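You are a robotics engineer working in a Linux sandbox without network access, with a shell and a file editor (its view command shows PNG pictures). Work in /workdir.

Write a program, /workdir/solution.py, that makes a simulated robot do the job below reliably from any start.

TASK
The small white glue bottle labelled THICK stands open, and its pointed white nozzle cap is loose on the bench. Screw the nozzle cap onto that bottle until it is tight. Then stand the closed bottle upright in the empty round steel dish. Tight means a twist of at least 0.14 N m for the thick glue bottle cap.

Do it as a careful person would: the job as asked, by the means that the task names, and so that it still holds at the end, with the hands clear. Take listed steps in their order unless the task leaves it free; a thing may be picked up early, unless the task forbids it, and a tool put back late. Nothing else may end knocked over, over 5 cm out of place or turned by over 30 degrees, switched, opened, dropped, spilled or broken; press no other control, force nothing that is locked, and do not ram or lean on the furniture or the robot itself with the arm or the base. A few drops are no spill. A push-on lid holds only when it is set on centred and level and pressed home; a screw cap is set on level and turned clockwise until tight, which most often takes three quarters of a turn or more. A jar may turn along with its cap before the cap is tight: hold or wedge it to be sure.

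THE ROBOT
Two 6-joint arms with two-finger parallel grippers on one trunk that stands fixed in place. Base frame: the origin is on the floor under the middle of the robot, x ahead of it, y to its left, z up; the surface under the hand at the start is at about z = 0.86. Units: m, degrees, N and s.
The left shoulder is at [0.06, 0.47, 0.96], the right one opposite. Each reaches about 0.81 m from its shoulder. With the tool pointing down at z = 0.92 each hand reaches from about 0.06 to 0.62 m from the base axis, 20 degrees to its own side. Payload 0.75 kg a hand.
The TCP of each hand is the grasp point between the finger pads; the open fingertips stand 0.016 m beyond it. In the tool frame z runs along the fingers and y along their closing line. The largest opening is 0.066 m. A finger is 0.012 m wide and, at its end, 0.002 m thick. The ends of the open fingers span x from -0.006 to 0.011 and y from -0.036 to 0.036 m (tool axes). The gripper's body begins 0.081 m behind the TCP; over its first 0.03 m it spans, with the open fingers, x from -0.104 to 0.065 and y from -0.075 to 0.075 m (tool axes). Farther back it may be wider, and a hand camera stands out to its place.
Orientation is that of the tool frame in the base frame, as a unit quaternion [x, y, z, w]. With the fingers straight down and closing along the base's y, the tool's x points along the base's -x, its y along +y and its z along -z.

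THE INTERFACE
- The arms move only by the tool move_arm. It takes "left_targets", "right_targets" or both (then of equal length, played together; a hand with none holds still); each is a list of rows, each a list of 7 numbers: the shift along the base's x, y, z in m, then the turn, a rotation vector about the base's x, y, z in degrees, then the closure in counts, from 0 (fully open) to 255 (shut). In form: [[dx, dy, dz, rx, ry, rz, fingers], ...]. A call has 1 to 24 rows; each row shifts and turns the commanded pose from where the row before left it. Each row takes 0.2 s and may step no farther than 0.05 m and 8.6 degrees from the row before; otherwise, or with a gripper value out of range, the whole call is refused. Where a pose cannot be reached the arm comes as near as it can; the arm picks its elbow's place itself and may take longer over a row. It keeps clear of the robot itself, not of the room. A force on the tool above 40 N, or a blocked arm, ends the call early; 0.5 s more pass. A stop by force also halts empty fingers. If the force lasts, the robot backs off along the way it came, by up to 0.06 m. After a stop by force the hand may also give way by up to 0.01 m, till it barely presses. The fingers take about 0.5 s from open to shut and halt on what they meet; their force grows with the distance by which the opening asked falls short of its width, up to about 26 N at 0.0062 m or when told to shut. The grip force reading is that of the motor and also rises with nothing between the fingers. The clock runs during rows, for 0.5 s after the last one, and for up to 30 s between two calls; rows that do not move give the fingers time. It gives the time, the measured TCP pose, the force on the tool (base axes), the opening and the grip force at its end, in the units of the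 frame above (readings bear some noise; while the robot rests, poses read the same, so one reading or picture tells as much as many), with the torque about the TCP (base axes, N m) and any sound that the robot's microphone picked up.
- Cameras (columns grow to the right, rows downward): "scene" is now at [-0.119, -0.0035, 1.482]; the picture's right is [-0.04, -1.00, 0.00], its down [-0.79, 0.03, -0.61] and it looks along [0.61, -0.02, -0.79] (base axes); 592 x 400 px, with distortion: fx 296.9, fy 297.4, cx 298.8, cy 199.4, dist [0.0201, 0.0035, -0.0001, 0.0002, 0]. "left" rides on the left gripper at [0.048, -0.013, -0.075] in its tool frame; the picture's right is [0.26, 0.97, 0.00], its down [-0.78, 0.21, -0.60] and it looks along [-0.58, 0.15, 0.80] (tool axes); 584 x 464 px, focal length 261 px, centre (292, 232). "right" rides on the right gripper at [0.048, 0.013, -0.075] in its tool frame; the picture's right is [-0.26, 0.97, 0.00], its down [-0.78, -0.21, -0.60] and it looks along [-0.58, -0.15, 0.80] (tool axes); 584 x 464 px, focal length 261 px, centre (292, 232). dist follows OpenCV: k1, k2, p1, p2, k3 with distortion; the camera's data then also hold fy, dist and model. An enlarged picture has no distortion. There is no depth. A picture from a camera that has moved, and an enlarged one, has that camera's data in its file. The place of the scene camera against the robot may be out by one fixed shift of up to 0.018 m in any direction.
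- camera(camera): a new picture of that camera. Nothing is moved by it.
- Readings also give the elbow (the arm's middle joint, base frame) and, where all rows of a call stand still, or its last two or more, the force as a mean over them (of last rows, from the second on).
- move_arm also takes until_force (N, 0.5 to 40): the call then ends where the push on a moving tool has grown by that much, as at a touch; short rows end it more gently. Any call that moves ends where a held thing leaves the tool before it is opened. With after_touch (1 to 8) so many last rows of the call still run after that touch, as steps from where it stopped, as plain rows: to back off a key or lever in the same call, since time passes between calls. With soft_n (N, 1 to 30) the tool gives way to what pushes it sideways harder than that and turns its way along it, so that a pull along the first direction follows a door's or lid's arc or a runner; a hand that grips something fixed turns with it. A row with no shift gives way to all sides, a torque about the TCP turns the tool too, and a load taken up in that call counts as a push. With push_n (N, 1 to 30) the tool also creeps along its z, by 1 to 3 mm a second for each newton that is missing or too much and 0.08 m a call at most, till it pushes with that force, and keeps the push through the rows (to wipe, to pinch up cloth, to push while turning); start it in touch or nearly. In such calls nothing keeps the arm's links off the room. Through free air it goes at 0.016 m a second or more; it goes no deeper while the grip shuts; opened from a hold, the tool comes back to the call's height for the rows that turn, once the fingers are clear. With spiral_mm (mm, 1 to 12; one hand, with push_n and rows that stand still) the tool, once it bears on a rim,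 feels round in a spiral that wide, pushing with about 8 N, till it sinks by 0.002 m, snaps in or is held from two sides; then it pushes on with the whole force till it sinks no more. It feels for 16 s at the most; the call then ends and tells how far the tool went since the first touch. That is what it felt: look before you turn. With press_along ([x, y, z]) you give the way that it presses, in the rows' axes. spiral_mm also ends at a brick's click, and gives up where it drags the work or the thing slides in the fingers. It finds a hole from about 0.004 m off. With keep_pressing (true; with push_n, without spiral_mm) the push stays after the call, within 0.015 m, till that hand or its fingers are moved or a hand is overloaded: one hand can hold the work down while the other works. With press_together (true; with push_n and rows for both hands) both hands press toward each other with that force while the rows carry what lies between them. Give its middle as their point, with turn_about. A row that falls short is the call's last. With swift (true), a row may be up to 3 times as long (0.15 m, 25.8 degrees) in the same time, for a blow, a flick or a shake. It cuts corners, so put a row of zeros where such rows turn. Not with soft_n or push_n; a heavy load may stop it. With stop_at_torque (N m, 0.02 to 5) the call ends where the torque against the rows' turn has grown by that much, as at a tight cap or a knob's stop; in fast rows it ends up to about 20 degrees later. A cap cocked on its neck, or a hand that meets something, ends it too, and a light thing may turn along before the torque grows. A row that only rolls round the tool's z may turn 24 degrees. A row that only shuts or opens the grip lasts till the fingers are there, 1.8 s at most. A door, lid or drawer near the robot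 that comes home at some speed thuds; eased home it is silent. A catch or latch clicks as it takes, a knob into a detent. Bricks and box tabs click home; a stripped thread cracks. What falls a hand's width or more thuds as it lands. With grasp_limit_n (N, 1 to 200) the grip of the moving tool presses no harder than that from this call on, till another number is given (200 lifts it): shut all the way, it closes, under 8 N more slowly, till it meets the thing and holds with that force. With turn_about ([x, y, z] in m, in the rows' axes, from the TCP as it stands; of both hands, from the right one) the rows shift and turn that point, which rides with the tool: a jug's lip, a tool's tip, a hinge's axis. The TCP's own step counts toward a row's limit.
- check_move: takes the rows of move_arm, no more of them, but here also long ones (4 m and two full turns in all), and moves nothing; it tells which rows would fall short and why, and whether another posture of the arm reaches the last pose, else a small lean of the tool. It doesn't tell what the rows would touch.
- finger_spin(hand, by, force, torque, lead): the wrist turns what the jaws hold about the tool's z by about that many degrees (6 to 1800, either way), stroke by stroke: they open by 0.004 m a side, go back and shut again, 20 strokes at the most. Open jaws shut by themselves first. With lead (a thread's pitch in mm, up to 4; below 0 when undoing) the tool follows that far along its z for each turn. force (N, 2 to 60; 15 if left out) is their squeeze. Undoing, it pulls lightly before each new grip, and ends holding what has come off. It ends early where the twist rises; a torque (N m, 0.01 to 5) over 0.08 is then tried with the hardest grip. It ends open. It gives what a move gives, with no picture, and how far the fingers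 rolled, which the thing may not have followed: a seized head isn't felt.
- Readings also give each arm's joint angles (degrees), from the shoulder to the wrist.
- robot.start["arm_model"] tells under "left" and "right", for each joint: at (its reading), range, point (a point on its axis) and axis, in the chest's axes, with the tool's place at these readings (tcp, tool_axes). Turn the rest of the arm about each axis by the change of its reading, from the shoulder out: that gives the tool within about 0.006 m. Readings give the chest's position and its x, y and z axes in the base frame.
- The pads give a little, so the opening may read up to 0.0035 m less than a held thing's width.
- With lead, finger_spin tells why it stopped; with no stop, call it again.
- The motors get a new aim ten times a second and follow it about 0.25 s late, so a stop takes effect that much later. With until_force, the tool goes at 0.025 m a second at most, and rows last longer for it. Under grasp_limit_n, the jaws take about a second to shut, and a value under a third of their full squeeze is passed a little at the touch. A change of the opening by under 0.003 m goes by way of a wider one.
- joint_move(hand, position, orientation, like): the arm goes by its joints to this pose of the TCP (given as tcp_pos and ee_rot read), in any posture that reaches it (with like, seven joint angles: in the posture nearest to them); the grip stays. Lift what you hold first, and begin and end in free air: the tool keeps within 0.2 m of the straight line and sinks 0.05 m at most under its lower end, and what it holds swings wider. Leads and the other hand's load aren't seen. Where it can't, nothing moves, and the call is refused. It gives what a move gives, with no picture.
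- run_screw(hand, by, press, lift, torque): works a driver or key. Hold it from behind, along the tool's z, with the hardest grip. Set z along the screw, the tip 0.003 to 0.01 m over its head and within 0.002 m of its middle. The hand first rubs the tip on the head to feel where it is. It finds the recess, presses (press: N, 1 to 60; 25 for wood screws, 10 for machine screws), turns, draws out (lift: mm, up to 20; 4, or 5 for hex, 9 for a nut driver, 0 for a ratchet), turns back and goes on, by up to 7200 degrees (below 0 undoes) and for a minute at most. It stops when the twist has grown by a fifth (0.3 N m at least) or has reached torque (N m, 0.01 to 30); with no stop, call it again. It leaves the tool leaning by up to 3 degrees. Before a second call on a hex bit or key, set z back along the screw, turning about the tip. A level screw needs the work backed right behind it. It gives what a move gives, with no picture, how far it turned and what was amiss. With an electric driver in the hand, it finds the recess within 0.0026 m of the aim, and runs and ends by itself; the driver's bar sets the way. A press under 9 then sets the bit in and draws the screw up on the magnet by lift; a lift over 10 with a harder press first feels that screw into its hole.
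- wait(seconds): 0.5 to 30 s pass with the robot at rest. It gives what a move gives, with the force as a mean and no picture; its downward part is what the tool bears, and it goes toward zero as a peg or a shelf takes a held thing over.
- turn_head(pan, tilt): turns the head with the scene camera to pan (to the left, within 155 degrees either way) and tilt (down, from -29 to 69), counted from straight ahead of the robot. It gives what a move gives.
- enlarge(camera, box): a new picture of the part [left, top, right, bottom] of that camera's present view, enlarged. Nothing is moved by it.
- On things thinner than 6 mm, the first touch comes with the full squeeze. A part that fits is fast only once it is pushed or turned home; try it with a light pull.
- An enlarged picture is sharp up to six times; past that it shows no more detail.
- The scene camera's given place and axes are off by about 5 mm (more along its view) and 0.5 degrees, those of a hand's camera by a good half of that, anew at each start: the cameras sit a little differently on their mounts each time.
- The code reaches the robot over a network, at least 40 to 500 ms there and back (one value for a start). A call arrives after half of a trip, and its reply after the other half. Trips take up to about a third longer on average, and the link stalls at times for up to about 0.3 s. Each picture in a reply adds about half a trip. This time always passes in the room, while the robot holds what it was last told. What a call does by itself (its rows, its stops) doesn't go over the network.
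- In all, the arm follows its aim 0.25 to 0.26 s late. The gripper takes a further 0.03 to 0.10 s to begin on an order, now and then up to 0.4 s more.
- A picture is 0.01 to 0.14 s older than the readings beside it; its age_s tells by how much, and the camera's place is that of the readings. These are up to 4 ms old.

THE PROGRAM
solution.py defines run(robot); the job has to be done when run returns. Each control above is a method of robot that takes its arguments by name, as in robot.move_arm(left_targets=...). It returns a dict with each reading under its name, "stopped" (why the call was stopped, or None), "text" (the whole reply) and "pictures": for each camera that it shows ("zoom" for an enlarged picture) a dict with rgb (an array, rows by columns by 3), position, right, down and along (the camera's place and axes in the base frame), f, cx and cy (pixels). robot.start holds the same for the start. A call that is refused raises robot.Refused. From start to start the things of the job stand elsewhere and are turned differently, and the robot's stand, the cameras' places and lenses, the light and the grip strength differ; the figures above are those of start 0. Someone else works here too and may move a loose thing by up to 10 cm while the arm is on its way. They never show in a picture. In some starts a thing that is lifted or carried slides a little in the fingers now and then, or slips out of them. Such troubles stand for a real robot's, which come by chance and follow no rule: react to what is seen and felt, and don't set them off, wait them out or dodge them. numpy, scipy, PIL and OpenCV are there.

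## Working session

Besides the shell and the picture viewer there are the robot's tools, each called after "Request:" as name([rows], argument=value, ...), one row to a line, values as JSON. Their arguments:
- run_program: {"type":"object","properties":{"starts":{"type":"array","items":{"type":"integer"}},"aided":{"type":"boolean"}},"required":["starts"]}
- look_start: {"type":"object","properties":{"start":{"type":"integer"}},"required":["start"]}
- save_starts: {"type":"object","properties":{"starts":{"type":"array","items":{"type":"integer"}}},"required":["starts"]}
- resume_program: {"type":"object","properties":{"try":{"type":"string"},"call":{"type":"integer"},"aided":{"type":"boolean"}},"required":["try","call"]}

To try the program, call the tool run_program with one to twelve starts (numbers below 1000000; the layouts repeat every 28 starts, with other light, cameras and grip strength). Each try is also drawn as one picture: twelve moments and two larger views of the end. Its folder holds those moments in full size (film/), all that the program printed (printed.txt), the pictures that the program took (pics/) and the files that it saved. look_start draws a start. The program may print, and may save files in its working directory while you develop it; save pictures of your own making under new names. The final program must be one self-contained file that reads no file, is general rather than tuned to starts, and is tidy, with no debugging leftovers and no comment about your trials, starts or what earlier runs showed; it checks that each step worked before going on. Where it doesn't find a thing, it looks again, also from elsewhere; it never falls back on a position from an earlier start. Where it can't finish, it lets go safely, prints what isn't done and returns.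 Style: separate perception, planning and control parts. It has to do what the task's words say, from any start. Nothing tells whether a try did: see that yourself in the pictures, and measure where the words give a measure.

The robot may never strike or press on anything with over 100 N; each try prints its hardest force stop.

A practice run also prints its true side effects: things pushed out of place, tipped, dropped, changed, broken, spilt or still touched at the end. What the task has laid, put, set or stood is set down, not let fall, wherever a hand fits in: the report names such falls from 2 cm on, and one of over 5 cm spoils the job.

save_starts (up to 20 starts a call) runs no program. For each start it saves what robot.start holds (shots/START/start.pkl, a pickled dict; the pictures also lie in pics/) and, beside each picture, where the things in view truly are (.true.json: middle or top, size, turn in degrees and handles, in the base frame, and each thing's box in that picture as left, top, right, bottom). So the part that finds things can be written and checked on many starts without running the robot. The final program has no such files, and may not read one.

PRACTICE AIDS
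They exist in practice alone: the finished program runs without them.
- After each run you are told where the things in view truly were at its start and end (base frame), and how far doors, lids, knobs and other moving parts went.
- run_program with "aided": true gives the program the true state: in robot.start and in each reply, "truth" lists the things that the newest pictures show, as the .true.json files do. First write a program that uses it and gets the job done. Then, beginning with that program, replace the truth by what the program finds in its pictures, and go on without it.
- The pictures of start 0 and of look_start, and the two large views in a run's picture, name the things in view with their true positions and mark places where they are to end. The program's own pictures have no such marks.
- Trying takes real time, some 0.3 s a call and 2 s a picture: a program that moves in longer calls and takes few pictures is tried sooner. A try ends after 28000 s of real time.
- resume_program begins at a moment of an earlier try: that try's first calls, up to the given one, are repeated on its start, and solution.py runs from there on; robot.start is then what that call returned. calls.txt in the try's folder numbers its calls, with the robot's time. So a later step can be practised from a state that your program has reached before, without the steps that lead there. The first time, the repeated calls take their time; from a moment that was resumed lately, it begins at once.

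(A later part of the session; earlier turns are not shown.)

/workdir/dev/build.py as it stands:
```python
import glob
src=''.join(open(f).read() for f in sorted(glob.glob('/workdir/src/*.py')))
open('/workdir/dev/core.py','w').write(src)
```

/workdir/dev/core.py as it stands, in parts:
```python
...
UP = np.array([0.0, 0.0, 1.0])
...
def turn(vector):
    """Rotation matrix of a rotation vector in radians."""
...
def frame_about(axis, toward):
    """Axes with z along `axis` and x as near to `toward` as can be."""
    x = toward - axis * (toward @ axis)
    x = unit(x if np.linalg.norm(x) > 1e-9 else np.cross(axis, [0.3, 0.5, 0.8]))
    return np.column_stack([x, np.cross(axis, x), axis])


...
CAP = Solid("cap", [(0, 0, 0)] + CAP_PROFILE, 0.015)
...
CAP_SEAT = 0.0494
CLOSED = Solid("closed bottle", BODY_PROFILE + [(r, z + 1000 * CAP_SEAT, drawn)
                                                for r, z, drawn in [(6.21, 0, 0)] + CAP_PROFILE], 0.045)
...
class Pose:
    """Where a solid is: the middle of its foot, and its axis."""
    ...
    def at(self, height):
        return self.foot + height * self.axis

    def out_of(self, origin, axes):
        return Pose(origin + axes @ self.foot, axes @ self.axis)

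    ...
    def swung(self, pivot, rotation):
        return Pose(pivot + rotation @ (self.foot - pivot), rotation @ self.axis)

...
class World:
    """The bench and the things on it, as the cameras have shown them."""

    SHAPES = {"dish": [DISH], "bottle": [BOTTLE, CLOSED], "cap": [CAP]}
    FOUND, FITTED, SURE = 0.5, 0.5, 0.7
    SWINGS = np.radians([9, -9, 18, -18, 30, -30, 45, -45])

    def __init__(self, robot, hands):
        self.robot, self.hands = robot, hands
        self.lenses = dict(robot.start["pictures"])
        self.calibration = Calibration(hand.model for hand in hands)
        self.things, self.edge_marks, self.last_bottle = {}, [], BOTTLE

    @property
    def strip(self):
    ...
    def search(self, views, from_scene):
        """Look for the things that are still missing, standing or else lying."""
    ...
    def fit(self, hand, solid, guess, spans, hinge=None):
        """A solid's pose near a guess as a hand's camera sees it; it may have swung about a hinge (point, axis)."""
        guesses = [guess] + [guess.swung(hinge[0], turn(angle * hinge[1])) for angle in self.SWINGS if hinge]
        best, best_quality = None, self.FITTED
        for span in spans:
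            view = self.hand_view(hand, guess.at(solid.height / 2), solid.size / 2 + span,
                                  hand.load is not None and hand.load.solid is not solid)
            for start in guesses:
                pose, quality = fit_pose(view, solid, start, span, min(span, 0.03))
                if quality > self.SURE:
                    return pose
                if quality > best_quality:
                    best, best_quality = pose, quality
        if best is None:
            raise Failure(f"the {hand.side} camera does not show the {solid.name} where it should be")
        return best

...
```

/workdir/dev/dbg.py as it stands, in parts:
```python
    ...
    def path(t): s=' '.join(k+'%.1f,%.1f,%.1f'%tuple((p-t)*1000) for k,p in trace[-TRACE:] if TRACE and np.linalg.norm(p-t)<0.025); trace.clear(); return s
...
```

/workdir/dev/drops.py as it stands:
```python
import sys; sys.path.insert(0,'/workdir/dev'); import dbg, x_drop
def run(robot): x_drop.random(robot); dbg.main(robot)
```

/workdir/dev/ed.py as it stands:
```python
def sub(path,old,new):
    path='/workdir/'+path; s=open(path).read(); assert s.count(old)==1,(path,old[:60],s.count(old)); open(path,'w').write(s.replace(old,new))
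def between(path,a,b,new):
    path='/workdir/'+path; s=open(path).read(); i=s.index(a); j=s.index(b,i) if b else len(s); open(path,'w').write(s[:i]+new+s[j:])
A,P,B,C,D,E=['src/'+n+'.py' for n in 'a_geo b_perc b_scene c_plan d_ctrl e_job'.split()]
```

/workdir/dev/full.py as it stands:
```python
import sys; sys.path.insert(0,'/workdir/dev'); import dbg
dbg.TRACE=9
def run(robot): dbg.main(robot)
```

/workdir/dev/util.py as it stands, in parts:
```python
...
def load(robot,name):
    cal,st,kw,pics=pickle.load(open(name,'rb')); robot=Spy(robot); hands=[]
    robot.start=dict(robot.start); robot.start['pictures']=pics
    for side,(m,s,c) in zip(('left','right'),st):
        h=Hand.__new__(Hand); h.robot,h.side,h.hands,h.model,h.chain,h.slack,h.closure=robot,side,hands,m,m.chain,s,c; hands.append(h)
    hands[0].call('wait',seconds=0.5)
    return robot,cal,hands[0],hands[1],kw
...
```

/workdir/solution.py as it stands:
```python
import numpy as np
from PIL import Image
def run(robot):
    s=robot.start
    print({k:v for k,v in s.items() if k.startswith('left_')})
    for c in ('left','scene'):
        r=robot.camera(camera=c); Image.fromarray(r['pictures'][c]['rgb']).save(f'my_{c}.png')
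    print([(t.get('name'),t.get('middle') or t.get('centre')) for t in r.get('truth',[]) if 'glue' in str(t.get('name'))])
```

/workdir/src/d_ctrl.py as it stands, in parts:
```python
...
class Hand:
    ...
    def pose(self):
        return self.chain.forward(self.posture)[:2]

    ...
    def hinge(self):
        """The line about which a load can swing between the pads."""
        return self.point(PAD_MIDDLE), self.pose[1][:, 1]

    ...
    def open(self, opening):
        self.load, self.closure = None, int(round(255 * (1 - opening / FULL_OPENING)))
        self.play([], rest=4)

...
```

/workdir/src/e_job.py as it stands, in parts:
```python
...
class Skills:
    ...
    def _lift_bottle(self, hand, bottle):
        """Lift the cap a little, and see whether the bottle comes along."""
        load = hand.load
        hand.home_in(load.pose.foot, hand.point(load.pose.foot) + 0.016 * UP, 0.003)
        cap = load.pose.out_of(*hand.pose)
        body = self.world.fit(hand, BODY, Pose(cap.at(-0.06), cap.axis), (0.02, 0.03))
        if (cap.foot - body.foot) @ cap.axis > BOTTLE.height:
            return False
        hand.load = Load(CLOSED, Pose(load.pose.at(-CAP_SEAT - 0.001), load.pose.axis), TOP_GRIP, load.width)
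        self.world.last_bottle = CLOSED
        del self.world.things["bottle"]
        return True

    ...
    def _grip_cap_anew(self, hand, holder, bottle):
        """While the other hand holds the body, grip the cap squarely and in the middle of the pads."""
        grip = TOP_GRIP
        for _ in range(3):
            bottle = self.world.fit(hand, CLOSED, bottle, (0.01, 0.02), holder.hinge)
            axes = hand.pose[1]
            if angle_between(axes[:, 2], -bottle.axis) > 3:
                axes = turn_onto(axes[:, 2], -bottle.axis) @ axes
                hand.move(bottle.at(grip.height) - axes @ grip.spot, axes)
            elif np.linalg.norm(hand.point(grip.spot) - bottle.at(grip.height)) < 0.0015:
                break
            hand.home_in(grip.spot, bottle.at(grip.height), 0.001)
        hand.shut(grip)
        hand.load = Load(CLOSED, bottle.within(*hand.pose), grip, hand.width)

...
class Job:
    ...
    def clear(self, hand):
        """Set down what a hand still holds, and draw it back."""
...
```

```bash
cd /workdir; python3 - <<'EOF'
import re,glob,numpy as np
for p in sorted(glob.glob('/workdir/runs/03[5-9]_*/log.txt')+glob.glob('/workdir/runs/041_*/log.txt')):
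    grp=[]
    def flush():
        if grp:
            b=max(grp)
            if 0.45<b[0]<0.66 and b[1]!='dish': print(p[14:-8],b)
        grp.clear()
    for l in open(p):
        r=re.search(r'\[(\d+).*fit ([a-z ]+) span ([\d.]+) q (\d\.\d+) share ([\d.]+).*dtilt [\d.]+ ?(.*)',l)
        if r:
            if grp and grp[-1][1]!=r.group(2): flush()
            grp.append((float(r.group(4)),r.group(2),r.group(1),r.group(3),r.group(5),r.group(6)))
        else: flush()
EOF
```

```text
035_start14 (0.56, 'bottle', '20', '0.05', '0.96', 'err [ 64.75 -86.25  42.63] truetilt 0')
035_start14 (0.49, 'bottle', '22', '0.015', '0.96', 'err [  54.92 -100.24   50.76] truetilt 0')
036_start3 (0.63, 'cap', '54', '0.05', '1.00', 'err [-15.3   12.29  -8.93] truetilt 104')
038_start18 (0.55, 'bottle', '323', '0.05', '1.00', 'err [-32.92 -28.31 -21.66] truetilt 119')
038_start40 (0.6, 'bottle', '198', '0.05', '0.65', 'err [  5.37 -13.47  -2.19] truetilt 0')
039_start71 (0.57, 'closed bottle', '164', '0.01', '0.99', 'err [-5.2   0.24  1.78] truetilt 36')
039_start71 (0.52, 'closed bottle', '173', '0.01', '0.99', 'err [-5.86 -0.09  2.46] truetilt 36')
```

```bash
cd /workdir; grep -h "fingers" runs/03[5-9]_*/log.txt | grep -v FAIL | awk '{print $NF}' | sort -n | head -8 | tr '\n' ' '; cat > /tmp/e2.py <<'EOF'
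import sys; sys.path.insert(0,'/workdir/dev')
from ed import *
sub(A,'''    def out_of(self, origin, axes):''','''    def slid(self, distance):
        return Pose(self.at(distance), self.axis)

    def out_of(self, origin, axes):''')
sub(B,'''    FOUND, FITTED, SURE = 0.5, 0.5, 0.7
    SWINGS = np.radians([9, -9, 18, -18, 30, -30, 45, -45])
''','''    FOUND, FITTED, SURE = 0.5, 0.6, 0.72
    LEANS = np.radians([(6, 0, 0), (-6, 0, 0), (0, 6, 0), (0, -6, 0)])
    SWINGS = np.radians([9, -9, 18, -18, 30, -30, 45, -45])
''')
sub(B,'''        """A solid's pose near a guess as a hand's camera sees it; it may have swung about a hinge (point, axis)."""
        guesses = [guess] + [guess.swung(hinge[0], turn(angle * hinge[1])) for angle in self.SWINGS if hinge]
''','''        """A solid's pose near a guess as a hand's camera sees it. It may lean a little any way,
        or have swung far about a hinge (point, axis)."""
        leans = self.LEANS @ frame_about(guess.axis, UP).T
        guesses = [guess] + [guess.swung(guess.at(solid.anchor), turn(lean)) for lean in leans]
        guesses += [guess.swung(hinge[0], turn(angle * hinge[1])) for angle in self.SWINGS if hinge]
''')
sub(E,"Pose(cap.at(-0.06), cap.axis)","cap.slid(-0.06)")
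sub(E,"Pose(load.pose.at(-CAP_SEAT - 0.001), load.pose.axis)","load.pose.slid(-CAP_SEAT - 0.001)")
sub(E,"bottle = self.world.fit(hand, CLOSED, bottle, (0.01, 0.02), holder.hinge)",
      "bottle = self.world.fit(hand, CAP, bottle.slid(CAP_SEAT), (0.013, 0.025), holder.hinge).slid(-CAP_SEAT)")
EOF
python3 /tmp/e2.py && python3 dev/build.py && cp dev/full.py solution.py; cat dev/drops.py
```

```text
0.67 0.68 0.71 0.75 0.76 0.77 0.77 0.80 import sys; sys.path.insert(0,'/workdir/dev'); import dbg, x_drop
def run(robot): x_drop.random(robot); dbg.main(robot)
```

Request:
run_program(starts=[71,112,113,114,115,116,117,118,119,120,121,122], aided=true)

```text
start 71: the program ran to its end; ended at 360 s after 266 calls; force stops 0; side effects: none; picture: runs/043_start71/film.png
truly, at the start (base frame, m): thick glue bottle middle [0.439, -0.161, 0.889], turned -77.0 degrees; screw dish top [0.375, 0.192, 0.862], turned -81.0 degrees; thick glue bottle cap middle [0.35, -0.18, 0.881], turned -90.0 degrees; steel screw dish middle [0.375, 0.192, 0.869], turned -81.0 degrees; green battery middle [0.51, -0.185, 0.887], turned -90.0 degrees; black spare pickup middle [0.54, -0.26, 0.873], turned -90.0 degrees; bass thumbwheel middle [0.661, 0.062, 0.971], turned to 0.0 degrees (shut 0.0, open 360.0); pickup selector switch middle [0.6, 0.266, 0.967], turned to -0.0 degrees (shut -22.0, open 22.0); soldering iron middle [0.641, -0.385, 0.904], turned 0.0 degrees; tailpiece middle [0.7, -0.06, 0.966], turned to -0.0 degrees (shut 0.0, open 110.0); soldering iron stand middle [0.63, -0.385, 0.889], turned -90.0 degrees; red test probe middle [0.671, -0.286, 0.868], turned 180.0 degrees; black test probe middle [0.665, -0.308, 0.868], turned 180.0 degrees
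truly, at the end (base frame, m): thick glue bottle middle [0.376, 0.191, 0.893], turned 102.0 degrees; screw dish top [0.375, 0.192, 0.862], turned -81.0 degrees; pickup screw middle [0.51, 0.472, 0.865], turned -90.0 degrees; thick glue bottle cap middle [0.376, 0.191, 0.935], turned 113.0 degrees; pickup screw middle [0.51, 0.442, 0.865], turned -90.0 degrees; steel screw dish middle [0.375, 0.192, 0.869], turned -81.0 degrees; guitar bridge middle [0.545, 0.435, 0.869], turned -10.0 degrees; felt oil pad middle [0.535, 0.63, 0.877], turned -90.0 degrees; green buffing compound bar middle [0.603, 0.382, 0.871], turned -84.0 degrees; black spare pickup middle [0.54, -0.26, 0.873], turned -90.0 degrees; soldering iron middle [0.641, -0.385, 0.904], turned 0.0 degrees; soldering iron cord middle [0.61, -0.525, 0.868]; pickup selector switch middle [0.6, 0.266, 0.967], turned to -0.0 degrees (shut -22.0, open 22.0); old toothbrush middle [0.615, 0.53, 0.871], turned -88.0 degrees; green battery middle [0.51, -0.185, 0.887], turned -90.0 degrees; soldering iron stand middle [0.63, -0.385, 0.889], turned -90.0 degrees
truly, parts that move: bass thumbwheel turns from 0 (shut) to 360 (open) degrees: 0 at the start, 0 to 0 on the way, 0 at the end; pickup selector switch turns from -22 (shut) to 22 (open) degrees: -0 at the start, -0 to -0 on the way, -0 at the end; tailpiece turns from 0 (shut) to 110 (open) degrees: -0 at the start, -0 to -0 on the way, -0 at the end; treble thumbwheel turns from 0 (shut) to 360 (open) degrees: 0 at the start, 0 to 0 on the way, 0 at the end; top tool chest drawer slides from 0 (shut) to 375 (open) mm: 0 at the start, 0 to 0 on the way, 0 at the end; neck volume knob turns from 0 (shut) to 300 (open) degrees: 0 at the start, 0 to 0 on the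 way, 0 at the end
The cap is turned to a twist of 0.32 N m.
Done: the bottle is closed tight and stands in the dish.
calls 266 real 409 s cpu 29

start 112: the program ran to its end; ended at 243 s after 208 calls; force stops 0; side effects: none; picture: runs/043_start112/film.png
truly, at the start (base frame, m): thick glue bottle middle [0.504, -0.012, 0.889], turned -3.0 degrees; screw dish top [0.405, -0.066, 0.862], turned -66.0 degrees; thick glue bottle cap middle [0.4, -0.18, 0.881], turned -90.0 degrees; steel screw dish middle [0.405, -0.066, 0.869], turned -66.0 degrees; green battery middle [0.56, -0.185, 0.887], turned -90.0 degrees; black spare pickup middle [0.59, -0.26, 0.873], turned -90.0 degrees; pickup selector switch middle [0.65, 0.266, 0.967], turned to -0.0 degrees (shut -22.0, open 22.0); bass thumbwheel middle [0.711, 0.062, 0.971], turned to 0.0 degrees (shut 0.0, open 360.0); soldering iron middle [0.691, -0.385, 0.904], turned 0.0 degrees
truly, at the end (base frame, m): thick glue bottle middle [0.405, -0.066, 0.893], turned -35.0 degrees; screw dish top [0.405, -0.066, 0.862], turned -66.0 degrees; pickup screw middle [0.56, 0.471, 0.865], turned -90.0 degrees; pickup screw middle [0.56, 0.441, 0.865], turned -90.0 degrees; guitar bridge middle [0.595, 0.435, 0.869], turned -10.0 degrees; felt oil pad middle [0.585, 0.63, 0.877], turned -90.0 degrees; green buffing compound bar middle [0.653, 0.382, 0.871], turned -84.0 degrees; black spare pickup middle [0.59, -0.26, 0.873], turned -90.0 degrees; soldering iron middle [0.691, -0.385, 0.904], turned 0.0 degrees; pickup selector switch middle [0.65, 0.266, 0.967], turned to -0.0 degrees (shut -22.0, open 22.0); soldering iron cord middle [0.66, -0.525, 0.868]; old toothbrush middle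 [0.665, 0.53, 0.871], turned -88.0 degrees; green battery middle [0.56, -0.185, 0.887], turned -90.0 degrees; thick glue bottle cap middle [0.405, -0.066, 0.935], turned -74.0 degrees; soldering iron stand middle [0.68, -0.385, 0.889], turned -90.0 degrees
truly, parts that move: pickup selector switch turns from -22 (shut) to 22 (open) degrees: -0 at the start, -0 to -0 on the way, -0 at the end; bass thumbwheel turns from 0 (shut) to 360 (open) degrees: 0 at the start, 0 to 0 on the way, 0 at the end; tailpiece turns from 0 (shut) to 110 (open) degrees: -0 at the start, -0 to -0 on the way, -0 at the end; treble thumbwheel turns from 0 (shut) to 360 (open) degrees: 0 at the start, 0 to 0 on the way, 0 at the end; neck volume knob turns from 0 (shut) to 300 (open) degrees: 0 at the start, 0 to 0 on the way, 0 at the end; top tool chest drawer slides from 0 (shut) to 375 (open) mm: 0 at the start, 0 to 0 on the way, 0 at the end
The cap is turned to a twist of 0.27 N m.
Done: the bottle is closed tight and stands in the dish.
calls 208 real 318 s cpu 22

start 113: the program ran to its end; ended at 243 s after 197 calls; force stops 0; side effects: none; picture: runs/043_start113/film.png
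truly, at the start (base frame, m): thick glue bottle middle [0.442, -0.179, 0.889], turned -81.0 degrees; screw dish top [0.403, 0.254, 0.862], turned -43.0 degrees; thick glue bottle cap middle [0.4, -0.13, 0.881], turned -90.0 degrees; steel screw dish middle [0.403, 0.254, 0.869], turned -43.0 degrees; green battery middle [0.56, -0.135, 0.887], turned -90.0 degrees; black spare pickup middle [0.59, -0.21, 0.873], turned -90.0 degrees
truly, at the end (base frame, m): thick glue bottle middle [0.404, 0.254, 0.893], turned -38.0 degrees; screw dish top [0.403, 0.254, 0.862], turned -43.0 degrees; thick glue bottle cap middle [0.404, 0.254, 0.935], turned 49.0 degrees; steel screw dish middle [0.403, 0.254, 0.869], turned -43.0 degrees; pickup screw middle [0.56, 0.492, 0.865], turned -90.0 degrees; pickup screw middle [0.56, 0.522, 0.865], turned -90.0 degrees; guitar bridge middle [0.595, 0.485, 0.869], turned -10.0 degrees; felt oil pad middle [0.585, 0.68, 0.877], turned -90.0 degrees; pickup selector switch middle [0.65, 0.316, 0.967], turned to -0.0 degrees (shut -22.0, open 22.0); green buffing compound bar middle [0.653, 0.432, 0.871], turned -84.0 degrees; soldering iron cord middle [0.66, -0.475, 0.868]; soldering iron middle [0.691, -0.335, 0.904], turned 0.0 degrees; old toothbrush middle [0.665, 0.58, 0.871], turned -88.0 degrees; black spare pickup middle [0.59, -0.21, 0.873], turned -90.0 degrees
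truly, parts that move: pickup selector switch turns from -22 (shut) to 22 (open) degrees: -0 at the start, -0 to -0 on the way, -0 at the end; tailpiece turns from 0 (shut) to 110 (open) degrees: -0 at the start, -0 to -0 on the way, -0 at the end; bass thumbwheel turns from 0 (shut) to 360 (open) degrees: 0 at the start, 0 to 0 on the way, 0 at the end; treble thumbwheel turns from 0 (shut) to 360 (open) degrees: 0 at the start, 0 to 0 on the way, 0 at the end
The cap is turned to a twist of 0.35 N m.
Done: the bottle is closed tight and stands in the dish.
calls 197 real 331 s cpu 21

start 114: the program ran to its end; ended at 253 s after 216 calls; force stops 0; side effects: none; picture: runs/043_start114/film.png
truly, at the start (base frame, m): thick glue bottle middle [0.46, -0.136, 0.889], turned -176.0 degrees; screw dish top [0.396, -0.025, 0.862], turned 80.0 degrees; thick glue bottle cap middle [0.4, -0.13, 0.881], turned -90.0 degrees; steel screw dish middle [0.396, -0.025, 0.869], turned 80.0 degrees; green battery middle [0.56, -0.135, 0.887], turned -90.0 degrees; black spare pickup middle [0.59, -0.21, 0.873], turned -90.0 degrees; soldering iron middle [0.691, -0.335, 0.904], turned 0.0 degrees; soldering iron stand middle [0.68, -0.335, 0.889], turned -90.0 degrees; black test probe middle [0.715, -0.258, 0.868], turned 180.0 degrees; red test probe middle [0.721, -0.236, 0.868], turned 180.0 degrees; soldering iron cord middle [0.66, -0.475, 0.868]; bass thumbwheel middle [0.711, 0.112, 0.971], turned to 0.0 degrees (shut 0.0, open 360.0)
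truly, at the end (base frame, m): thick glue bottle middle [0.395, -0.024, 0.893], turned -130.0 degrees; screw dish top [0.396, -0.025, 0.862], turned 80.0 degrees; pickup screw middle [0.56, 0.492, 0.865], turned -90.0 degrees; pickup screw middle [0.56, 0.522, 0.865], turned -90.0 degrees; guitar bridge middle [0.595, 0.485, 0.869], turned -10.0 degrees; pickup selector switch middle [0.65, 0.316, 0.967], turned to -0.0 degrees (shut -22.0, open 22.0); felt oil pad middle [0.585, 0.68, 0.877], turned -90.0 degrees; green buffing compound bar middle [0.653, 0.432, 0.871], turned -84.0 degrees; soldering iron cord middle [0.66, -0.475, 0.868]; soldering iron middle [0.691, -0.335, 0.904], turned 0.0 degrees; black spare pickup middle [0.59, -0.21, 0.873], turned -90.0 degrees; old toothbrush middle [0.665, 0.58, 0.871], turned -88.0 degrees
truly, parts that move: bass thumbwheel turns from 0 (shut) to 360 (open) degrees: 0 at the start, 0 to 0 on the way, 0 at the end; pickup selector switch turns from -22 (shut) to 22 (open) degrees: -0 at the start, -0 to -0 on the way, -0 at the end; tailpiece turns from 0 (shut) to 110 (open) degrees: -0 at the start, -0 to -0 on the way, -0 at the end; top tool chest drawer slides from 0 (shut) to 375 (open) mm: 0 at the start, 0 to 0 on the way, 0 at the end; treble thumbwheel turns from 0 (shut) to 360 (open) degrees: 0 at the start, 0 to 0 on the way, 0 at the end
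The cap is turned to a twist of 0.37 N m.
Done: the bottle is closed tight and stands in the dish.
calls 216 real 325 s cpu 17

start 115: the program ran to its end; ended at 306 s after 225 calls; force stops 0; side effects: none; picture: runs/043_start115/film.png
truly, at the start (base frame, m): thick glue bottle middle [0.264, -0.068, 0.889], turned -143.0 degrees; screw dish top [0.282, 0.089, 0.862], turned -38.0 degrees; thick glue bottle cap middle [0.35, -0.13, 0.881], turned -90.0 degrees; steel screw dish middle [0.282, 0.089, 0.869], turned -38.0 degrees; green battery middle [0.51, -0.135, 0.887], turned -90.0 degrees; black spare pickup middle [0.54, -0.21, 0.873], turned -90.0 degrees; soldering iron middle [0.641, -0.335, 0.904], turned 0.0 degrees; bass thumbwheel middle [0.661, 0.112, 0.971], turned to 0.0 degrees (shut 0.0, open 360.0); soldering iron stand middle [0.63, -0.335, 0.889], turned -90.0 degrees; black test probe middle [0.665, -0.258, 0.868], turned 180.0 degrees; red test probe middle [0.671, -0.236, 0.868], turned 180.0 degrees; tailpiece middle [0.7, -0.01, 0.966], turned to -0.0 degrees (shut 0.0, open 110.0)
truly, at the end (base frame, m): thick glue bottle middle [0.282, 0.088, 0.893], turned -78.0 degrees; screw dish top [0.282, 0.089, 0.862], turned -39.0 degrees; pickup screw middle [0.51, 0.492, 0.865], turned -90.0 degrees; pickup screw middle [0.51, 0.522, 0.865], turned -90.0 degrees; guitar bridge middle [0.545, 0.485, 0.869], turned -10.0 degrees; thick glue bottle cap middle [0.282, 0.088, 0.935], turned 174.0 degrees; felt oil pad middle [0.535, 0.68, 0.877], turned -90.0 degrees; green buffing compound bar middle [0.603, 0.432, 0.871], turned -84.0 degrees; steel screw dish middle [0.282, 0.089, 0.869], turned -39.0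 degrees; soldering iron cord middle [0.61, -0.475, 0.868]; soldering iron middle [0.641, -0.335, 0.904], turned 0.0 degrees; old toothbrush middle [0.615, 0.58, 0.871], turned -88.0 degrees; black spare pickup middle [0.54, -0.21, 0.873], turned -90.0 degrees
truly, parts that move: bass thumbwheel turns from 0 (shut) to 360 (open) degrees: 0 at the start, 0 to 0 on the way, 0 at the end; tailpiece turns from 0 (shut) to 110 (open) degrees: -0 at the start, -0 to -0 on the way, -0 at the end; top tool chest drawer slides from 0 (shut) to 375 (open) mm: 0 at the start, 0 to 0 on the way, 0 at the end; treble thumbwheel turns from 0 (shut) to 360 (open) degrees: 0 at the start, 0 to 0 on the way, 0 at the end; neck volume knob turns from 0 (shut) to 300 (open) degrees: 0 at the start, 0 to 0 on the way, 0 at the end; pickup selector switch turns from -22 (shut) to 22 (open) degrees: -0 at the start, -0 to -0 on the way, -0 at the end
The cap is turned to a twist of 0.29 N m.
Done: the bottle is closed tight and stands in the dish.
calls 225 real 357 s cpu 19

start 116: the program ran to its end; ended at 355 s after 294 calls; force stops 0; side effects: none; picture: runs/043_start116/film.png
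truly, at the start (base frame, m): thick glue bottle middle [0.322, 0.048, 0.889], turned -170.0 degrees; screw dish top [0.384, 0.222, 0.862], turned 95.0 degrees; steel screw dish middle [0.384, 0.222, 0.869], turned 95.0 degrees; thick glue bottle cap middle [0.4, -0.13, 0.881], turned -90.0 degrees; green battery middle [0.56, -0.135, 0.887], turned -90.0 degrees; pickup selector switch middle [0.65, 0.316, 0.967], turned to -0.0 degrees (shut -22.0, open 22.0); black spare pickup middle [0.59, -0.21, 0.873], turned -90.0 degrees; bass thumbwheel middle [0.711, 0.112, 0.971], turned to 0.0 degrees (shut 0.0, open 360.0)
truly, at the end (base frame, m): thick glue bottle middle [0.382, 0.22, 0.893], turned 86.0 degrees; screw dish top [0.384, 0.222, 0.862], turned 94.0 degrees; thick glue bottle cap middle [0.382, 0.22, 0.935], turned 59.0 degrees; steel screw dish middle [0.384, 0.222, 0.869], turned 94.0 degrees; pickup screw middle [0.56, 0.492, 0.865], turned -90.0 degrees; pickup screw middle [0.56, 0.522, 0.865], turned -90.0 degrees; guitar bridge middle [0.595, 0.485, 0.869], turned -10.0 degrees; pickup selector switch middle [0.65, 0.316, 0.967], turned to -0.0 degrees (shut -22.0, open 22.0); green buffing compound bar middle [0.653, 0.432, 0.871], turned -84.0 degrees; felt oil pad middle [0.585, 0.68, 0.877], turned -90.0 degrees; soldering iron cord middle [0.66, -0.475, 0.868]; soldering iron middle [0.691, -0.335, 0.904], turned 0.0 degrees; old toothbrush middle [0.665, 0.58, 0.871], turned -88.0 degrees; black spare pickup middle [0.59, -0.21, 0.873], turned -90.0 degrees
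truly, parts that move: pickup selector switch turns from -22 (shut) to 22 (open) degrees: -0 at the start, -0 to -0 on the way, -0 at the end; bass thumbwheel turns from 0 (shut) to 360 (open) degrees: 0 at the start, 0 to 0 on the way, 0 at the end; tailpiece turns from 0 (shut) to 110 (open) degrees: -0 at the start, -0 to -0 on the way, -0 at the end; top tool chest drawer slides from 0 (shut) to 375 (open) mm: 0 at the start, 0 to 0 on the way, 0 at the end; treble thumbwheel turns from 0 (shut) to 360 (open) degrees: 0 at the start, 0 to 0 on the way, 0 at the end
The cap is turned to a twist of 0.27 N m.
Done: the bottle is closed tight and stands in the dish.
calls 294 real 446 s cpu 30

start 117: the program ran to its end; ended at 291 s after 238 calls; force stops 0; side effects: none; picture: runs/043_start117/film.png
truly, at the start (base frame, m): thick glue bottle middle [0.455, -0.139, 0.889], turned 171.0 degrees; screw dish top [0.367, 0.144, 0.862], turned 60.0 degrees; thick glue bottle cap middle [0.35, -0.13, 0.881], turned -90.0 degrees; steel screw dish middle [0.367, 0.144, 0.869], turned 60.0 degrees; green battery middle [0.51, -0.135, 0.887], turned -90.0 degrees; black spare pickup middle [0.54, -0.21, 0.873], turned -90.0 degrees; soldering iron middle [0.641, -0.335, 0.904], turned 0.0 degrees; bass thumbwheel middle [0.661, 0.112, 0.971], turned to 0.0 degrees (shut 0.0, open 360.0); soldering iron stand middle [0.63, -0.335, 0.889], turned -90.0 degrees; pickup selector switch middle [0.6, 0.316, 0.967], turned to -0.0 degrees (shut -22.0, open 22.0); black test probe middle [0.665, -0.258, 0.868], turned 180.0 degrees; red test probe middle [0.671, -0.236, 0.868], turned 180.0 degrees; tailpiece middle [0.7, -0.01, 0.966], turned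 to -0.0 degrees (shut 0.0, open 110.0)
truly, at the end (base frame, m): thick glue bottle middle [0.368, 0.142, 0.893], turned 172.0 degrees; screw dish top [0.367, 0.143, 0.862], turned 60.0 degrees; pickup screw middle [0.51, 0.491, 0.865], turned -90.0 degrees; pickup screw middle [0.51, 0.521, 0.865], turned -90.0 degrees; guitar bridge middle [0.545, 0.485, 0.869], turned -10.0 degrees; thick glue bottle cap middle [0.368, 0.142, 0.935], turned -44.0 degrees; steel screw dish middle [0.367, 0.143, 0.869], turned 60.0 degrees; felt oil pad middle [0.535, 0.68, 0.877], turned -90.0 degrees; pickup selector switch middle [0.6, 0.316, 0.967], turned to -0.0 degrees (shut -22.0, open 22.0); soldering iron cord middle [0.61, -0.475, 0.868]; green buffing compound bar middle [0.603, 0.432, 0.871], turned -84.0 degrees; soldering iron middle [0.641, -0.335, 0.904], turned 0.0 degrees; black spare pickup middle [0.54, -0.21, 0.873], turned -90.0 degrees; old toothbrush middle [0.615, 0.58, 0.871], turned -88.0 degrees; soldering iron stand middle [0.63, -0.335, 0.889], turned -90.0 degrees
truly, parts that move: bass thumbwheel turns from 0 (shut) to 360 (open) degrees: 0 at the start, 0 to 0 on the way, 0 at the end; pickup selector switch turns from -22 (shut) to 22 (open) degrees: -0 at the start, -0 to -0 on the way, -0 at the end; tailpiece turns from 0 (shut) to 110 (open) degrees: -0 at the start, -0 to -0 on the way, -0 at the end; top tool chest drawer slides from 0 (shut) to 375 (open) mm: 0 at the start, 0 to 0 on the way, 0 at the end; treble thumbwheel turns from 0 (shut) to 360 (open) degrees: 0 at the start, 0 to 0 on the way, 0 at the end; neck volume knob turns from 0 (shut) to 300 (open) degrees: 0 at the start, 0 to 0 on the way, 0 at the end
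The cap is turned to a twist of 0.22 N m.
Done: the bottle is closed tight and stands in the dish.
calls 238 real 355 s cpu 25

start 118: the program ran to its end; ended at 288 s after 211 calls; force stops 0; side effects: none; picture: runs/043_start118/film.png
truly, at the start (base frame, m): thick glue bottle middle [0.259, 0.024, 0.889], turned -127.0 degrees; screw dish top [0.268, 0.145, 0.862], turned 171.0 degrees; steel screw dish middle [0.268, 0.145, 0.869], turned 171.0 degrees; thick glue bottle cap middle [0.35, -0.13, 0.881], turned -90.0 degrees; green battery middle [0.51, -0.135, 0.887], turned -90.0 degrees; pickup selector switch middle [0.6, 0.316, 0.967], turned to -0.0 degrees (shut -22.0, open 22.0); black spare pickup middle [0.54, -0.21, 0.873], turned -90.0 degrees; bass thumbwheel middle [0.661, 0.112, 0.971], turned to 0.0 degrees (shut 0.0, open 360.0); gold guitar middle [0.7, 0.399, 0.926], turned -90.0 degrees; tailpiece middle [0.7, -0.01, 0.966], turned to -0.0 degrees (shut 0.0, open 110.0); treble thumbwheel middle [0.739, 0.115, 0.971], turned to 0.0 degrees (shut 0.0, open 360.0); neck pickup middle [0.741, 0.225, 0.982], turned -108.0 degrees; soldering iron middle [0.641, -0.335, 0.904], turned 0.0 degrees
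truly, at the end (base frame, m): thick glue bottle middle [0.269, 0.143, 0.893], turned 86.0 degrees; screw dish top [0.268, 0.144, 0.862], turned 171.0 degrees; pickup screw middle [0.51, 0.492, 0.865], turned -90.0 degrees; pickup screw middle [0.51, 0.522, 0.865], turned -90.0 degrees; thick glue bottle cap middle [0.269, 0.143, 0.935], turned -34.0 degrees; guitar bridge middle [0.545, 0.485, 0.869], turned -10.0 degrees; steel screw dish middle [0.268, 0.144, 0.869], turned 171.0 degrees; felt oil pad middle [0.535, 0.68, 0.877], turned -90.0 degrees; pickup selector switch middle [0.6, 0.316, 0.967], turned to -0.0 degrees (shut -22.0, open 22.0); green buffing compound bar middle [0.603, 0.432, 0.871], turned -84.0 degrees; soldering iron cord middle [0.61, -0.475, 0.868]; soldering iron middle [0.641, -0.335, 0.904], turned 0.0 degrees; old toothbrush middle [0.615, 0.58, 0.871], turned -88.0 degrees; black spare pickup middle [0.54, -0.21, 0.873], turned -90.0 degrees
truly, parts that move: pickup selector switch turns from -22 (shut) to 22 (open) degrees: -0 at the start, -0 to -0 on the way, -0 at the end; bass thumbwheel turns from 0 (shut) to 360 (open) degrees: 0 at the start, 0 to 0 on the way, 0 at the end; tailpiece turns from 0 (shut) to 110 (open) degrees: -0 at the start, -0 to -0 on the way, -0 at the end; treble thumbwheel turns from 0 (shut) to 360 (open) degrees: 0 at the start, 0 to 0 on the way, 0 at the end; neck volume knob turns from 0 (shut) to 300 (open) degrees: 0 at the start, 0 to 0 on the way, 0 at the end
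The cap is turned to a twist of 0.32 N m.
Done: the bottle is closed tight and stands in the dish.
calls 211 real 357 s cpu 19

start 119: the program ran to its end; ended at 299 s after 230 calls; force stops 0; side effects: none; picture: runs/043_start119/film.png
truly, at the start (base frame, m): thick glue bottle middle [0.368, -0.004, 0.889], turned -3.0 degrees; screw dish top [0.379, 0.109, 0.862], turned -152.0 degrees; thick glue bottle cap middle [0.35, -0.13, 0.881], turned -90.0 degrees; steel screw dish middle [0.379, 0.109, 0.869], turned -152.0 degrees; green battery middle [0.51, -0.135, 0.887], turned -90.0 degrees; black spare pickup middle [0.54, -0.21, 0.873], turned -90.0 degrees; soldering iron middle [0.641, -0.335, 0.904], turned 0.0 degrees; pickup selector switch middle [0.6, 0.316, 0.967], turned to -0.0 degrees (shut -22.0, open 22.0); soldering iron stand middle [0.63, -0.335, 0.889], turned -90.0 degrees; bass thumbwheel middle [0.661, 0.112, 0.971], turned to 0.0 degrees (shut 0.0, open 360.0); black test probe middle [0.665, -0.258, 0.868], turned 180.0 degrees; red test probe middle [0.671, -0.236, 0.868], turned 180.0 degrees; tailpiece middle [0.7, -0.01, 0.966], turned to -0.0 degrees (shut 0.0, open 110.0)
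truly, at the end (base frame, m): thick glue bottle middle [0.379, 0.107, 0.893], turned -117.0 degrees; screw dish top [0.38, 0.109, 0.862], turned -152.0 degrees; pickup screw middle [0.51, 0.491, 0.865], turned -90.0 degrees; pickup screw middle [0.51, 0.521, 0.865], turned -90.0 degrees; guitar bridge middle [0.545, 0.485, 0.869], turned -10.0 degrees; felt oil pad middle [0.535, 0.68, 0.877], turned -90.0 degrees; pickup selector switch middle [0.6, 0.316, 0.967], turned to -0.0 degrees (shut -22.0, open 22.0); green buffing compound bar middle [0.603, 0.432, 0.871], turned -84.0 degrees; thick glue bottle cap middle [0.379, 0.107, 0.935], turned -68.0 degrees; soldering iron cord middle [0.61, -0.475, 0.868]; soldering iron middle [0.641, -0.335, 0.904], turned 0.0 degrees; steel screw dish middle [0.38, 0.109, 0.869], turned -152.0 degrees; old toothbrush middle [0.615, 0.58, 0.871], turned -88.0 degrees; black spare pickup middle [0.54, -0.21, 0.873], turned -90.0 degrees; soldering iron stand middle [0.63, -0.335, 0.889], turned -90.0 degrees
truly, parts that move: pickup selector switch turns from -22 (shut) to 22 (open) degrees: -0 at the start, -0 to -0 on the way, -0 at the end; bass thumbwheel turns from 0 (shut) to 360 (open) degrees: 0 at the start, 0 to 0 on the way, 0 at the end; tailpiece turns from 0 (shut) to 110 (open) degrees: -0 at the start, -0 to -0 on the way, -0 at the end; treble thumbwheel turns from 0 (shut) to 360 (open) degrees: 0 at the start, 0 to 0 on the way, 0 at the end; neck volume knob turns from 0 (shut) to 300 (open) degrees: 0 at the start, 0 to 0 on the way, 0 at the end
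The cap is turned to a twist of 0.23 N m.
Done: the bottle is closed tight and stands in the dish.
calls 230 real 357 s cpu 24

start 120: the program ran to its end; ended at 277 s after 212 calls; force stops 0; side effects: none; picture: runs/043_start120/film.png
truly, at the start (base frame, m): thick glue bottle middle [0.442, -0.089, 0.889], turned -59.0 degrees; screw dish top [0.358, 0.298, 0.862], turned -41.0 degrees; thick glue bottle cap middle [0.35, -0.08, 0.881], turned -90.0 degrees; steel screw dish middle [0.358, 0.298, 0.869], turned -41.0 degrees; green battery middle [0.51, -0.085, 0.887], turned -90.0 degrees; black spare pickup middle [0.54, -0.16, 0.873], turned -90.0 degrees; pickup selector switch middle [0.6, 0.366, 0.967], turned to -0.0 degrees (shut -22.0, open 22.0); bass thumbwheel middle [0.661, 0.162, 0.971], turned to 0.0 degrees (shut 0.0, open 360.0); soldering iron middle [0.641, -0.285, 0.904], turned 0.0 degrees; tailpiece middle [0.7, 0.04, 0.966], turned to -0.0 degrees (shut 0.0, open 110.0)
truly, at the end (base frame, m): thick glue bottle middle [0.359, 0.297, 0.893], turned -143.0 degrees; screw dish top [0.358, 0.298, 0.862], turned -41.0 degrees; thick glue bottle cap middle [0.359, 0.297, 0.935], turned 31.0 degrees; steel screw dish middle [0.358, 0.298, 0.869], turned -41.0 degrees; pickup screw middle [0.51, 0.542, 0.865], turned -90.0 degrees; pickup screw middle [0.51, 0.572, 0.865], turned -90.0 degrees; guitar bridge middle [0.545, 0.535, 0.869], turned -10.0 degrees; pickup selector switch middle [0.6, 0.366, 0.967], turned to -0.0 degrees (shut -22.0, open 22.0); green buffing compound bar middle [0.603, 0.482, 0.871], turned -84.0 degrees; soldering iron cord middle [0.61, -0.425, 0.868]; spare volume pot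 middle [0.564, -0.675, 0.873], turned -90.0 degrees; soldering iron middle [0.641, -0.285, 0.904], turned 0.0 degrees
truly, parts that move: pickup selector switch turns from -22 (shut) to 22 (open) degrees: -0 at the start, -0 to -0 on the way, -0 at the end; bass thumbwheel turns from 0 (shut) to 360 (open) degrees: 0 at the start, 0 to 0 on the way, 0 at the end; tailpiece turns from 0 (shut) to 110 (open) degrees: -0 at the start, -0 to -0 on the way, -0 at the end; top tool chest drawer slides from 0 (shut) to 375 (open) mm: 0 at the start, 0 to 0 on the way, 0 at the end; treble thumbwheel turns from 0 (shut) to 360 (open) degrees: 0 at the start, 0 to 0 on the way, 0 at the end; spare pot's shaft turns from 0 (shut) to 300 (open) degrees: 0 at the start, 0 to 0 on the way, 0 at the end
Beginning anew: the bottle has been moved.
The cap is turned to a twist of 0.22 N m.
Done: the bottle is closed tight and stands in the dish.
calls 212 real 348 s cpu 23

start 121: the program ran to its end; ended at 287 s after 204 calls; force stops 0; side effects: none; picture: runs/043_start121/film.png
truly, at the start (base frame, m): thick glue bottle middle [0.295, -0.014, 0.889], turned -12.0 degrees; screw dish top [0.32, 0.217, 0.862], turned 105.0 degrees; steel screw dish middle [0.32, 0.217, 0.869], turned 105.0 degrees; thick glue bottle cap middle [0.4, -0.13, 0.881], turned -90.0 degrees; green battery middle [0.56, -0.135, 0.887], turned -90.0 degrees; pickup selector switch middle [0.65, 0.316, 0.967], turned to -0.0 degrees (shut -22.0, open 22.0); black spare pickup middle [0.59, -0.21, 0.873], turned -90.0 degrees; bass thumbwheel middle [0.711, 0.112, 0.971], turned to 0.0 degrees (shut 0.0, open 360.0)
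truly, at the end (base frame, m): thick glue bottle middle [0.318, 0.218, 0.893], turned -75.0 degrees; screw dish top [0.319, 0.219, 0.862], turned 107.0 degrees; thick glue bottle cap middle [0.318, 0.218, 0.935], turned 49.0 degrees; steel screw dish middle [0.319, 0.219, 0.869], turned 107.0 degrees; pickup screw middle [0.56, 0.492, 0.865], turned -90.0 degrees; pickup screw middle [0.56, 0.522, 0.865], turned -90.0 degrees; guitar bridge middle [0.595, 0.485, 0.869], turned -10.0 degrees; pickup selector switch middle [0.65, 0.316, 0.967], turned to -0.0 degrees (shut -22.0, open 22.0); felt oil pad middle [0.585, 0.68, 0.877], turned -90.0 degrees; green buffing compound bar middle [0.653, 0.432, 0.871], turned -84.0 degrees; soldering iron cord middle [0.66, -0.475, 0.868]; soldering iron middle [0.691, -0.335, 0.904], turned 0.0 degrees; old toothbrush middle [0.665, 0.58, 0.871], turned -88.0 degrees; black spare pickup middle [0.59, -0.21, 0.873], turned -90.0 degrees
truly, parts that move: pickup selector switch turns from -22 (shut) to 22 (open) degrees: -0 at the start, -0 to -0 on the way, -0 at the end; bass thumbwheel turns from 0 (shut) to 360 (open) degrees: 0 at the start, 0 to 0 on the way, 0 at the end; tailpiece turns from 0 (shut) to 110 (open) degrees: -0 at the start, -0 to -0 on the way, -0 at the end; treble thumbwheel turns from 0 (shut) to 360 (open) degrees: 0 at the start, 0 to 0 on the way, 0 at the end
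The cap is turned to a twist of 0.30 N m.
Done: the bottle is closed tight and stands in the dish.
calls 204 real 358 s cpu 18

start 122: the program ran to its end; ended at 336 s after 250 calls; force stops 0; side effects: none; picture: runs/043_start122/film.png
truly, at the start (base frame, m): thick glue bottle middle [0.403, -0.053, 0.889], turned 81.0 degrees; screw dish top [0.461, 0.107, 0.862], turned 154.0 degrees; steel screw dish middle [0.461, 0.107, 0.869], turned 154.0 degrees; thick glue bottle cap middle [0.45, -0.08, 0.881], turned -90.0 degrees; green battery middle [0.61, -0.085, 0.887], turned -90.0 degrees; black spare pickup middle [0.64, -0.16, 0.873], turned -90.0 degrees
truly, at the end (base frame, m): thick glue bottle middle [0.461, 0.106, 0.893], turned 140.0 degrees; screw dish top [0.461, 0.107, 0.862], turned 154.0 degrees; pickup screw middle [0.61, 0.541, 0.865], turned -90.0 degrees; pickup screw middle [0.61, 0.571, 0.865], turned -90.0 degrees; guitar bridge middle [0.645, 0.535, 0.869], turned -10.0 degrees; pickup selector switch middle [0.7, 0.366, 0.967], turned to -0.0 degrees (shut -22.0, open 22.0); thick glue bottle cap middle [0.461, 0.106, 0.935], turned -87.0 degrees; green buffing compound bar middle [0.703, 0.482, 0.871], turned -84.0 degrees; steel screw dish middle [0.461, 0.107, 0.869], turned 154.0 degrees; soldering iron cord middle [0.71, -0.425, 0.868]; felt oil pad middle [0.635, 0.73, 0.877], turned -90.0 degrees; spare volume pot middle [0.664, -0.675, 0.873], turned -90.0 degrees
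truly, parts that move: pickup selector switch turns from -22 (shut) to 22 (open) degrees: -0 at the start, -0 to -0 on the way, -0 at the end; tailpiece turns from 0 (shut) to 110 (open) degrees: -0 at the start, -0 to -0 on the way, -0 at the end; bass thumbwheel turns from 0 (shut) to 360 (open) degrees: 0 at the start, 0 to 0 on the way, 0 at the end; top tool chest drawer slides from 0 (shut) to 375 (open) mm: 0 at the start, 0 to 0 on the way, 0 at the end; treble thumbwheel turns from 0 (shut) to 360 (open) degrees: 0 at the start, 0 to 0 on the way, 0 at the end; neck volume knob turns from 0 (shut) to 300 (open) degrees: 0 at the start, 0 to 0 on the way, 0 at the end; spare pot's shaft turns from 0 (shut) to 300 (open) degrees: 0 at the start, 0 to 0 on the way, 0 at the end
The cap is turned to a twist of 0.29 N m.
Beginning anew: the right camera does not show the closed bottle where it should be.
Done: the bottle is closed tight and stands in the dish.
calls 250 real 407 s cpu 37
```

```bash
cd /workdir; mkdir -p bak/src_07 && cp src/*.py bak/src_07/; grep -B14 -A1 "FAILURE" runs/043_start122/log.txt | cut -c1-170 | tail -17; grep -h "_grip_cap_anew" runs/043_*/log.txt | grep -o "cap at.*yaw cap" | cut -c7-60 | tr '\n' ';' | cut -c1-1300; echo; cat > dev/lowq.py <<'EOF'
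import re,glob,sys,numpy as np
for p in sorted(glob.glob('/workdir/runs/%s_*/log.txt'%sys.argv[1])):
    grp=[]
    def flush():
        if grp:
            b=max(grp)
            if b[0]<0.7 and b[1]!='dish': print(p[14:-8],len(grp),b)
        grp.clear()
    for l in open(p):
        r=re.search(r'\[(\d+).*fit ([a-z ]+) span ([\d.]+) q (\d\.\d+) share ([\d.]+).*dtilt [\d.]+ ?(.*)',l)
        if r:
            if grp and grp[-1][1]!=r.group(2): flush()
            grp.append((float(r.group(4)),r.group(2),r.group(1),r.group(3),r.group(5),r.group(6)))
        else: flush()
EOF
python3 dev/lowq.py 043
```

```text
--
[190 t]   fit closed bottle span 0.008 q 0.26 share 0.66 shift [-0.17  0.22  5.62] dtilt 0.4 err [-22.86 -15.48  19.14] truetilt 11
[191 t]   fit closed bottle span 0.02 q 0.48 share 0.98 shift [8.91 8.33 1.16] dtilt 9.2 err [3.81 4.06 5.83] truetilt 11
[191 t]   fit closed bottle span 0.02 q 0.46 share 0.93 shift [ -0.22   6.33 -10.95] dtilt 2.1 err [-1.33  3.55 -6.34] truetilt 11
[191 t]   fit closed bottle span 0.02 q 0.35 share 1.00 shift [  6.47   9.16 -10.31] dtilt 4.2 err [ 1.62  4.37 -5.67] truetilt 11
[191 t]   fit closed bottle span 0.02 q 0.49 share 0.90 shift [ 2.16  4.49 -5.81] dtilt 2.9 err [-1.09  2.17 -1.19] truetilt 11
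[191 t]   fit closed bottle span 0.02 q 0.37 share 0.97 shift [  0.42   9.88 -25.19] dtilt 5.5 err [ -2.62   4.26 -20.66] truetilt 11
[191 t]   fit closed bottle span 0.02 q 0.43 share 0.91 shift [ -3.38   5.14 -12.84] dtilt 2.2 err [-2.03  3.67 -7.96] truetilt 11
[191 t]   fit closed bottle span 0.02 q 0.37 share 1.00 shift [  8.25  10.38 -11.62] dtilt 2.8 err [ 1.35  4.32 -6.82] truetilt 11
[191 t]   fit closed bottle span 0.02 q 0.45 share 0.88 shift [-5.54  3.25 -7.56] dtilt 5.9 err [-1.12  2.98 -1.92] truetilt 11
[191 t]   fit closed bottle span 0.02 q 0.28 share 0.96 shift [14.49 10.34 -0.07] dtilt 3.1 err [3.22 1.92 5.86] truetilt 11
[191 t]   fit closed bottle span 0.02 q 0.42 share 0.80 shift [-18.82  -5.29   1.15] dtilt 1.2 err [-7.72 -1.64 10.02] truetilt 11
[191 t]   fit closed bottle span 0.02 q 0.26 share 0.84 shift [20.56  8.38 11.69] dtilt 2.1 err [ 3.91 -3.75 20.5 ] truetilt 11
[191 t]   fit closed bottle span 0.02 q 0.23 share 0.97 shift [ -5.09   0.02 -21.14] dtilt 1.2 err [11.51  6.29 -7.58] truetilt 11
[191 t]   fit closed bottle span 0.02 q 0.35 share 0.55 shift [-13.38 -12.32   2.71] dtilt 7.6 err [-35.11 -29.74  17.36] truetilt 11
FAILURE the right camera does not show the closed bottle where it should be @ fit:820 < sight_load:855 < carry:1352 < put:1365 < put_aside:1626 < clear:1644 < recover:165
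[191 t] sight_load FAIL the right camera does not show the closed bottle where it should be
 [2.15 0.23 9.9 ] axis [-0.02  0.02 -1.  ] yaw cap; [ 3.28 -0.49  9.78] axis [-0.03  0.01 -1.  ] yaw cap; [ 3.59  1.74 10.46] axis [ 0.  0. -1.] yaw cap; [ 3.16 -0.04  9.87] axis [ 0.   -0.03 -1.  ] yaw cap; [ 3.46  0.83 10.02] axis [ 0.03  0.01 -1.  ] yaw cap; [ 1.92 -0.86 11.12] axis [ 0.01 -0.03 -1.  ] yaw cap; [4.36 0.48 9.56] axis [ 0.01 -0.02 -1.  ] yaw cap; [ 2.12 -0.59 11.28] axis [-0.    0.02 -1.  ] yaw cap; [ 3.69  1.28 10.55] axis [-0.01  0.   -1.  ] yaw cap; [ 1.86  0.57 10.1 ] axis [ 0.    0.02 -1.  ] yaw cap; [ 2.71 -1.05  9.93] axis [ 0.   -0.01 -1.  ] yaw cap; [ 3.95  0.37 10.87] axis [-0.    0.02 -1.  ] yaw cap; [ 3.99  0.15 10.55] axis [-0.03  0.01 -1.  ] yaw cap; [ 2.91 -0.88  9.5 ] axis [-0.01  0.02 -1.  ] yaw cap; [2.58 1.28 9.56] axis [-0.01 -0.03 -1.  ] yaw cap; [ 3.36  0.42 10.27] axis [ 0.03 -0.   -1.  ] yaw cap; [ 2.2   0.47 10.69] axis [-0.01 -0.01 -1.  ] yaw cap; [2.61 1.   8.48] axis [-0.02  0.02 -1.  ] yaw cap; [ 3.16 -0.32  9.47] axis [-0.02 -0.   -1.  ] yaw cap; [ 3.17 -0.08  9.44] axis [ 0.02 -0.03 -1.  ] yaw cap; [3.56 0.59 9.53] axis [-0.01  0.02 -1.  ] yaw cap; [ 3.21 -0.57  8.61] axis [ 0.03 -0.01 -1.  ] yaw cap; [4.16 0.6  9.99] axis [-0.   -0.02 -1.  ] yaw cap; [ 2.84 -0.4   9.24] axis [ 0.    0.01 -1.  ] yaw cap; [ 2.65 -0.79 10.29] axis [ 

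043_start122 26 (0.51, 'closed bottle', '186', '0.02', '0.98', 'err [3.31 4.56 5.29] truetilt 11')
043_start122 26 (0.49, 'closed bottle', '191', '0.02', '0.90', 'err [-1.09  2.17 -1.19] truetilt 11')
```

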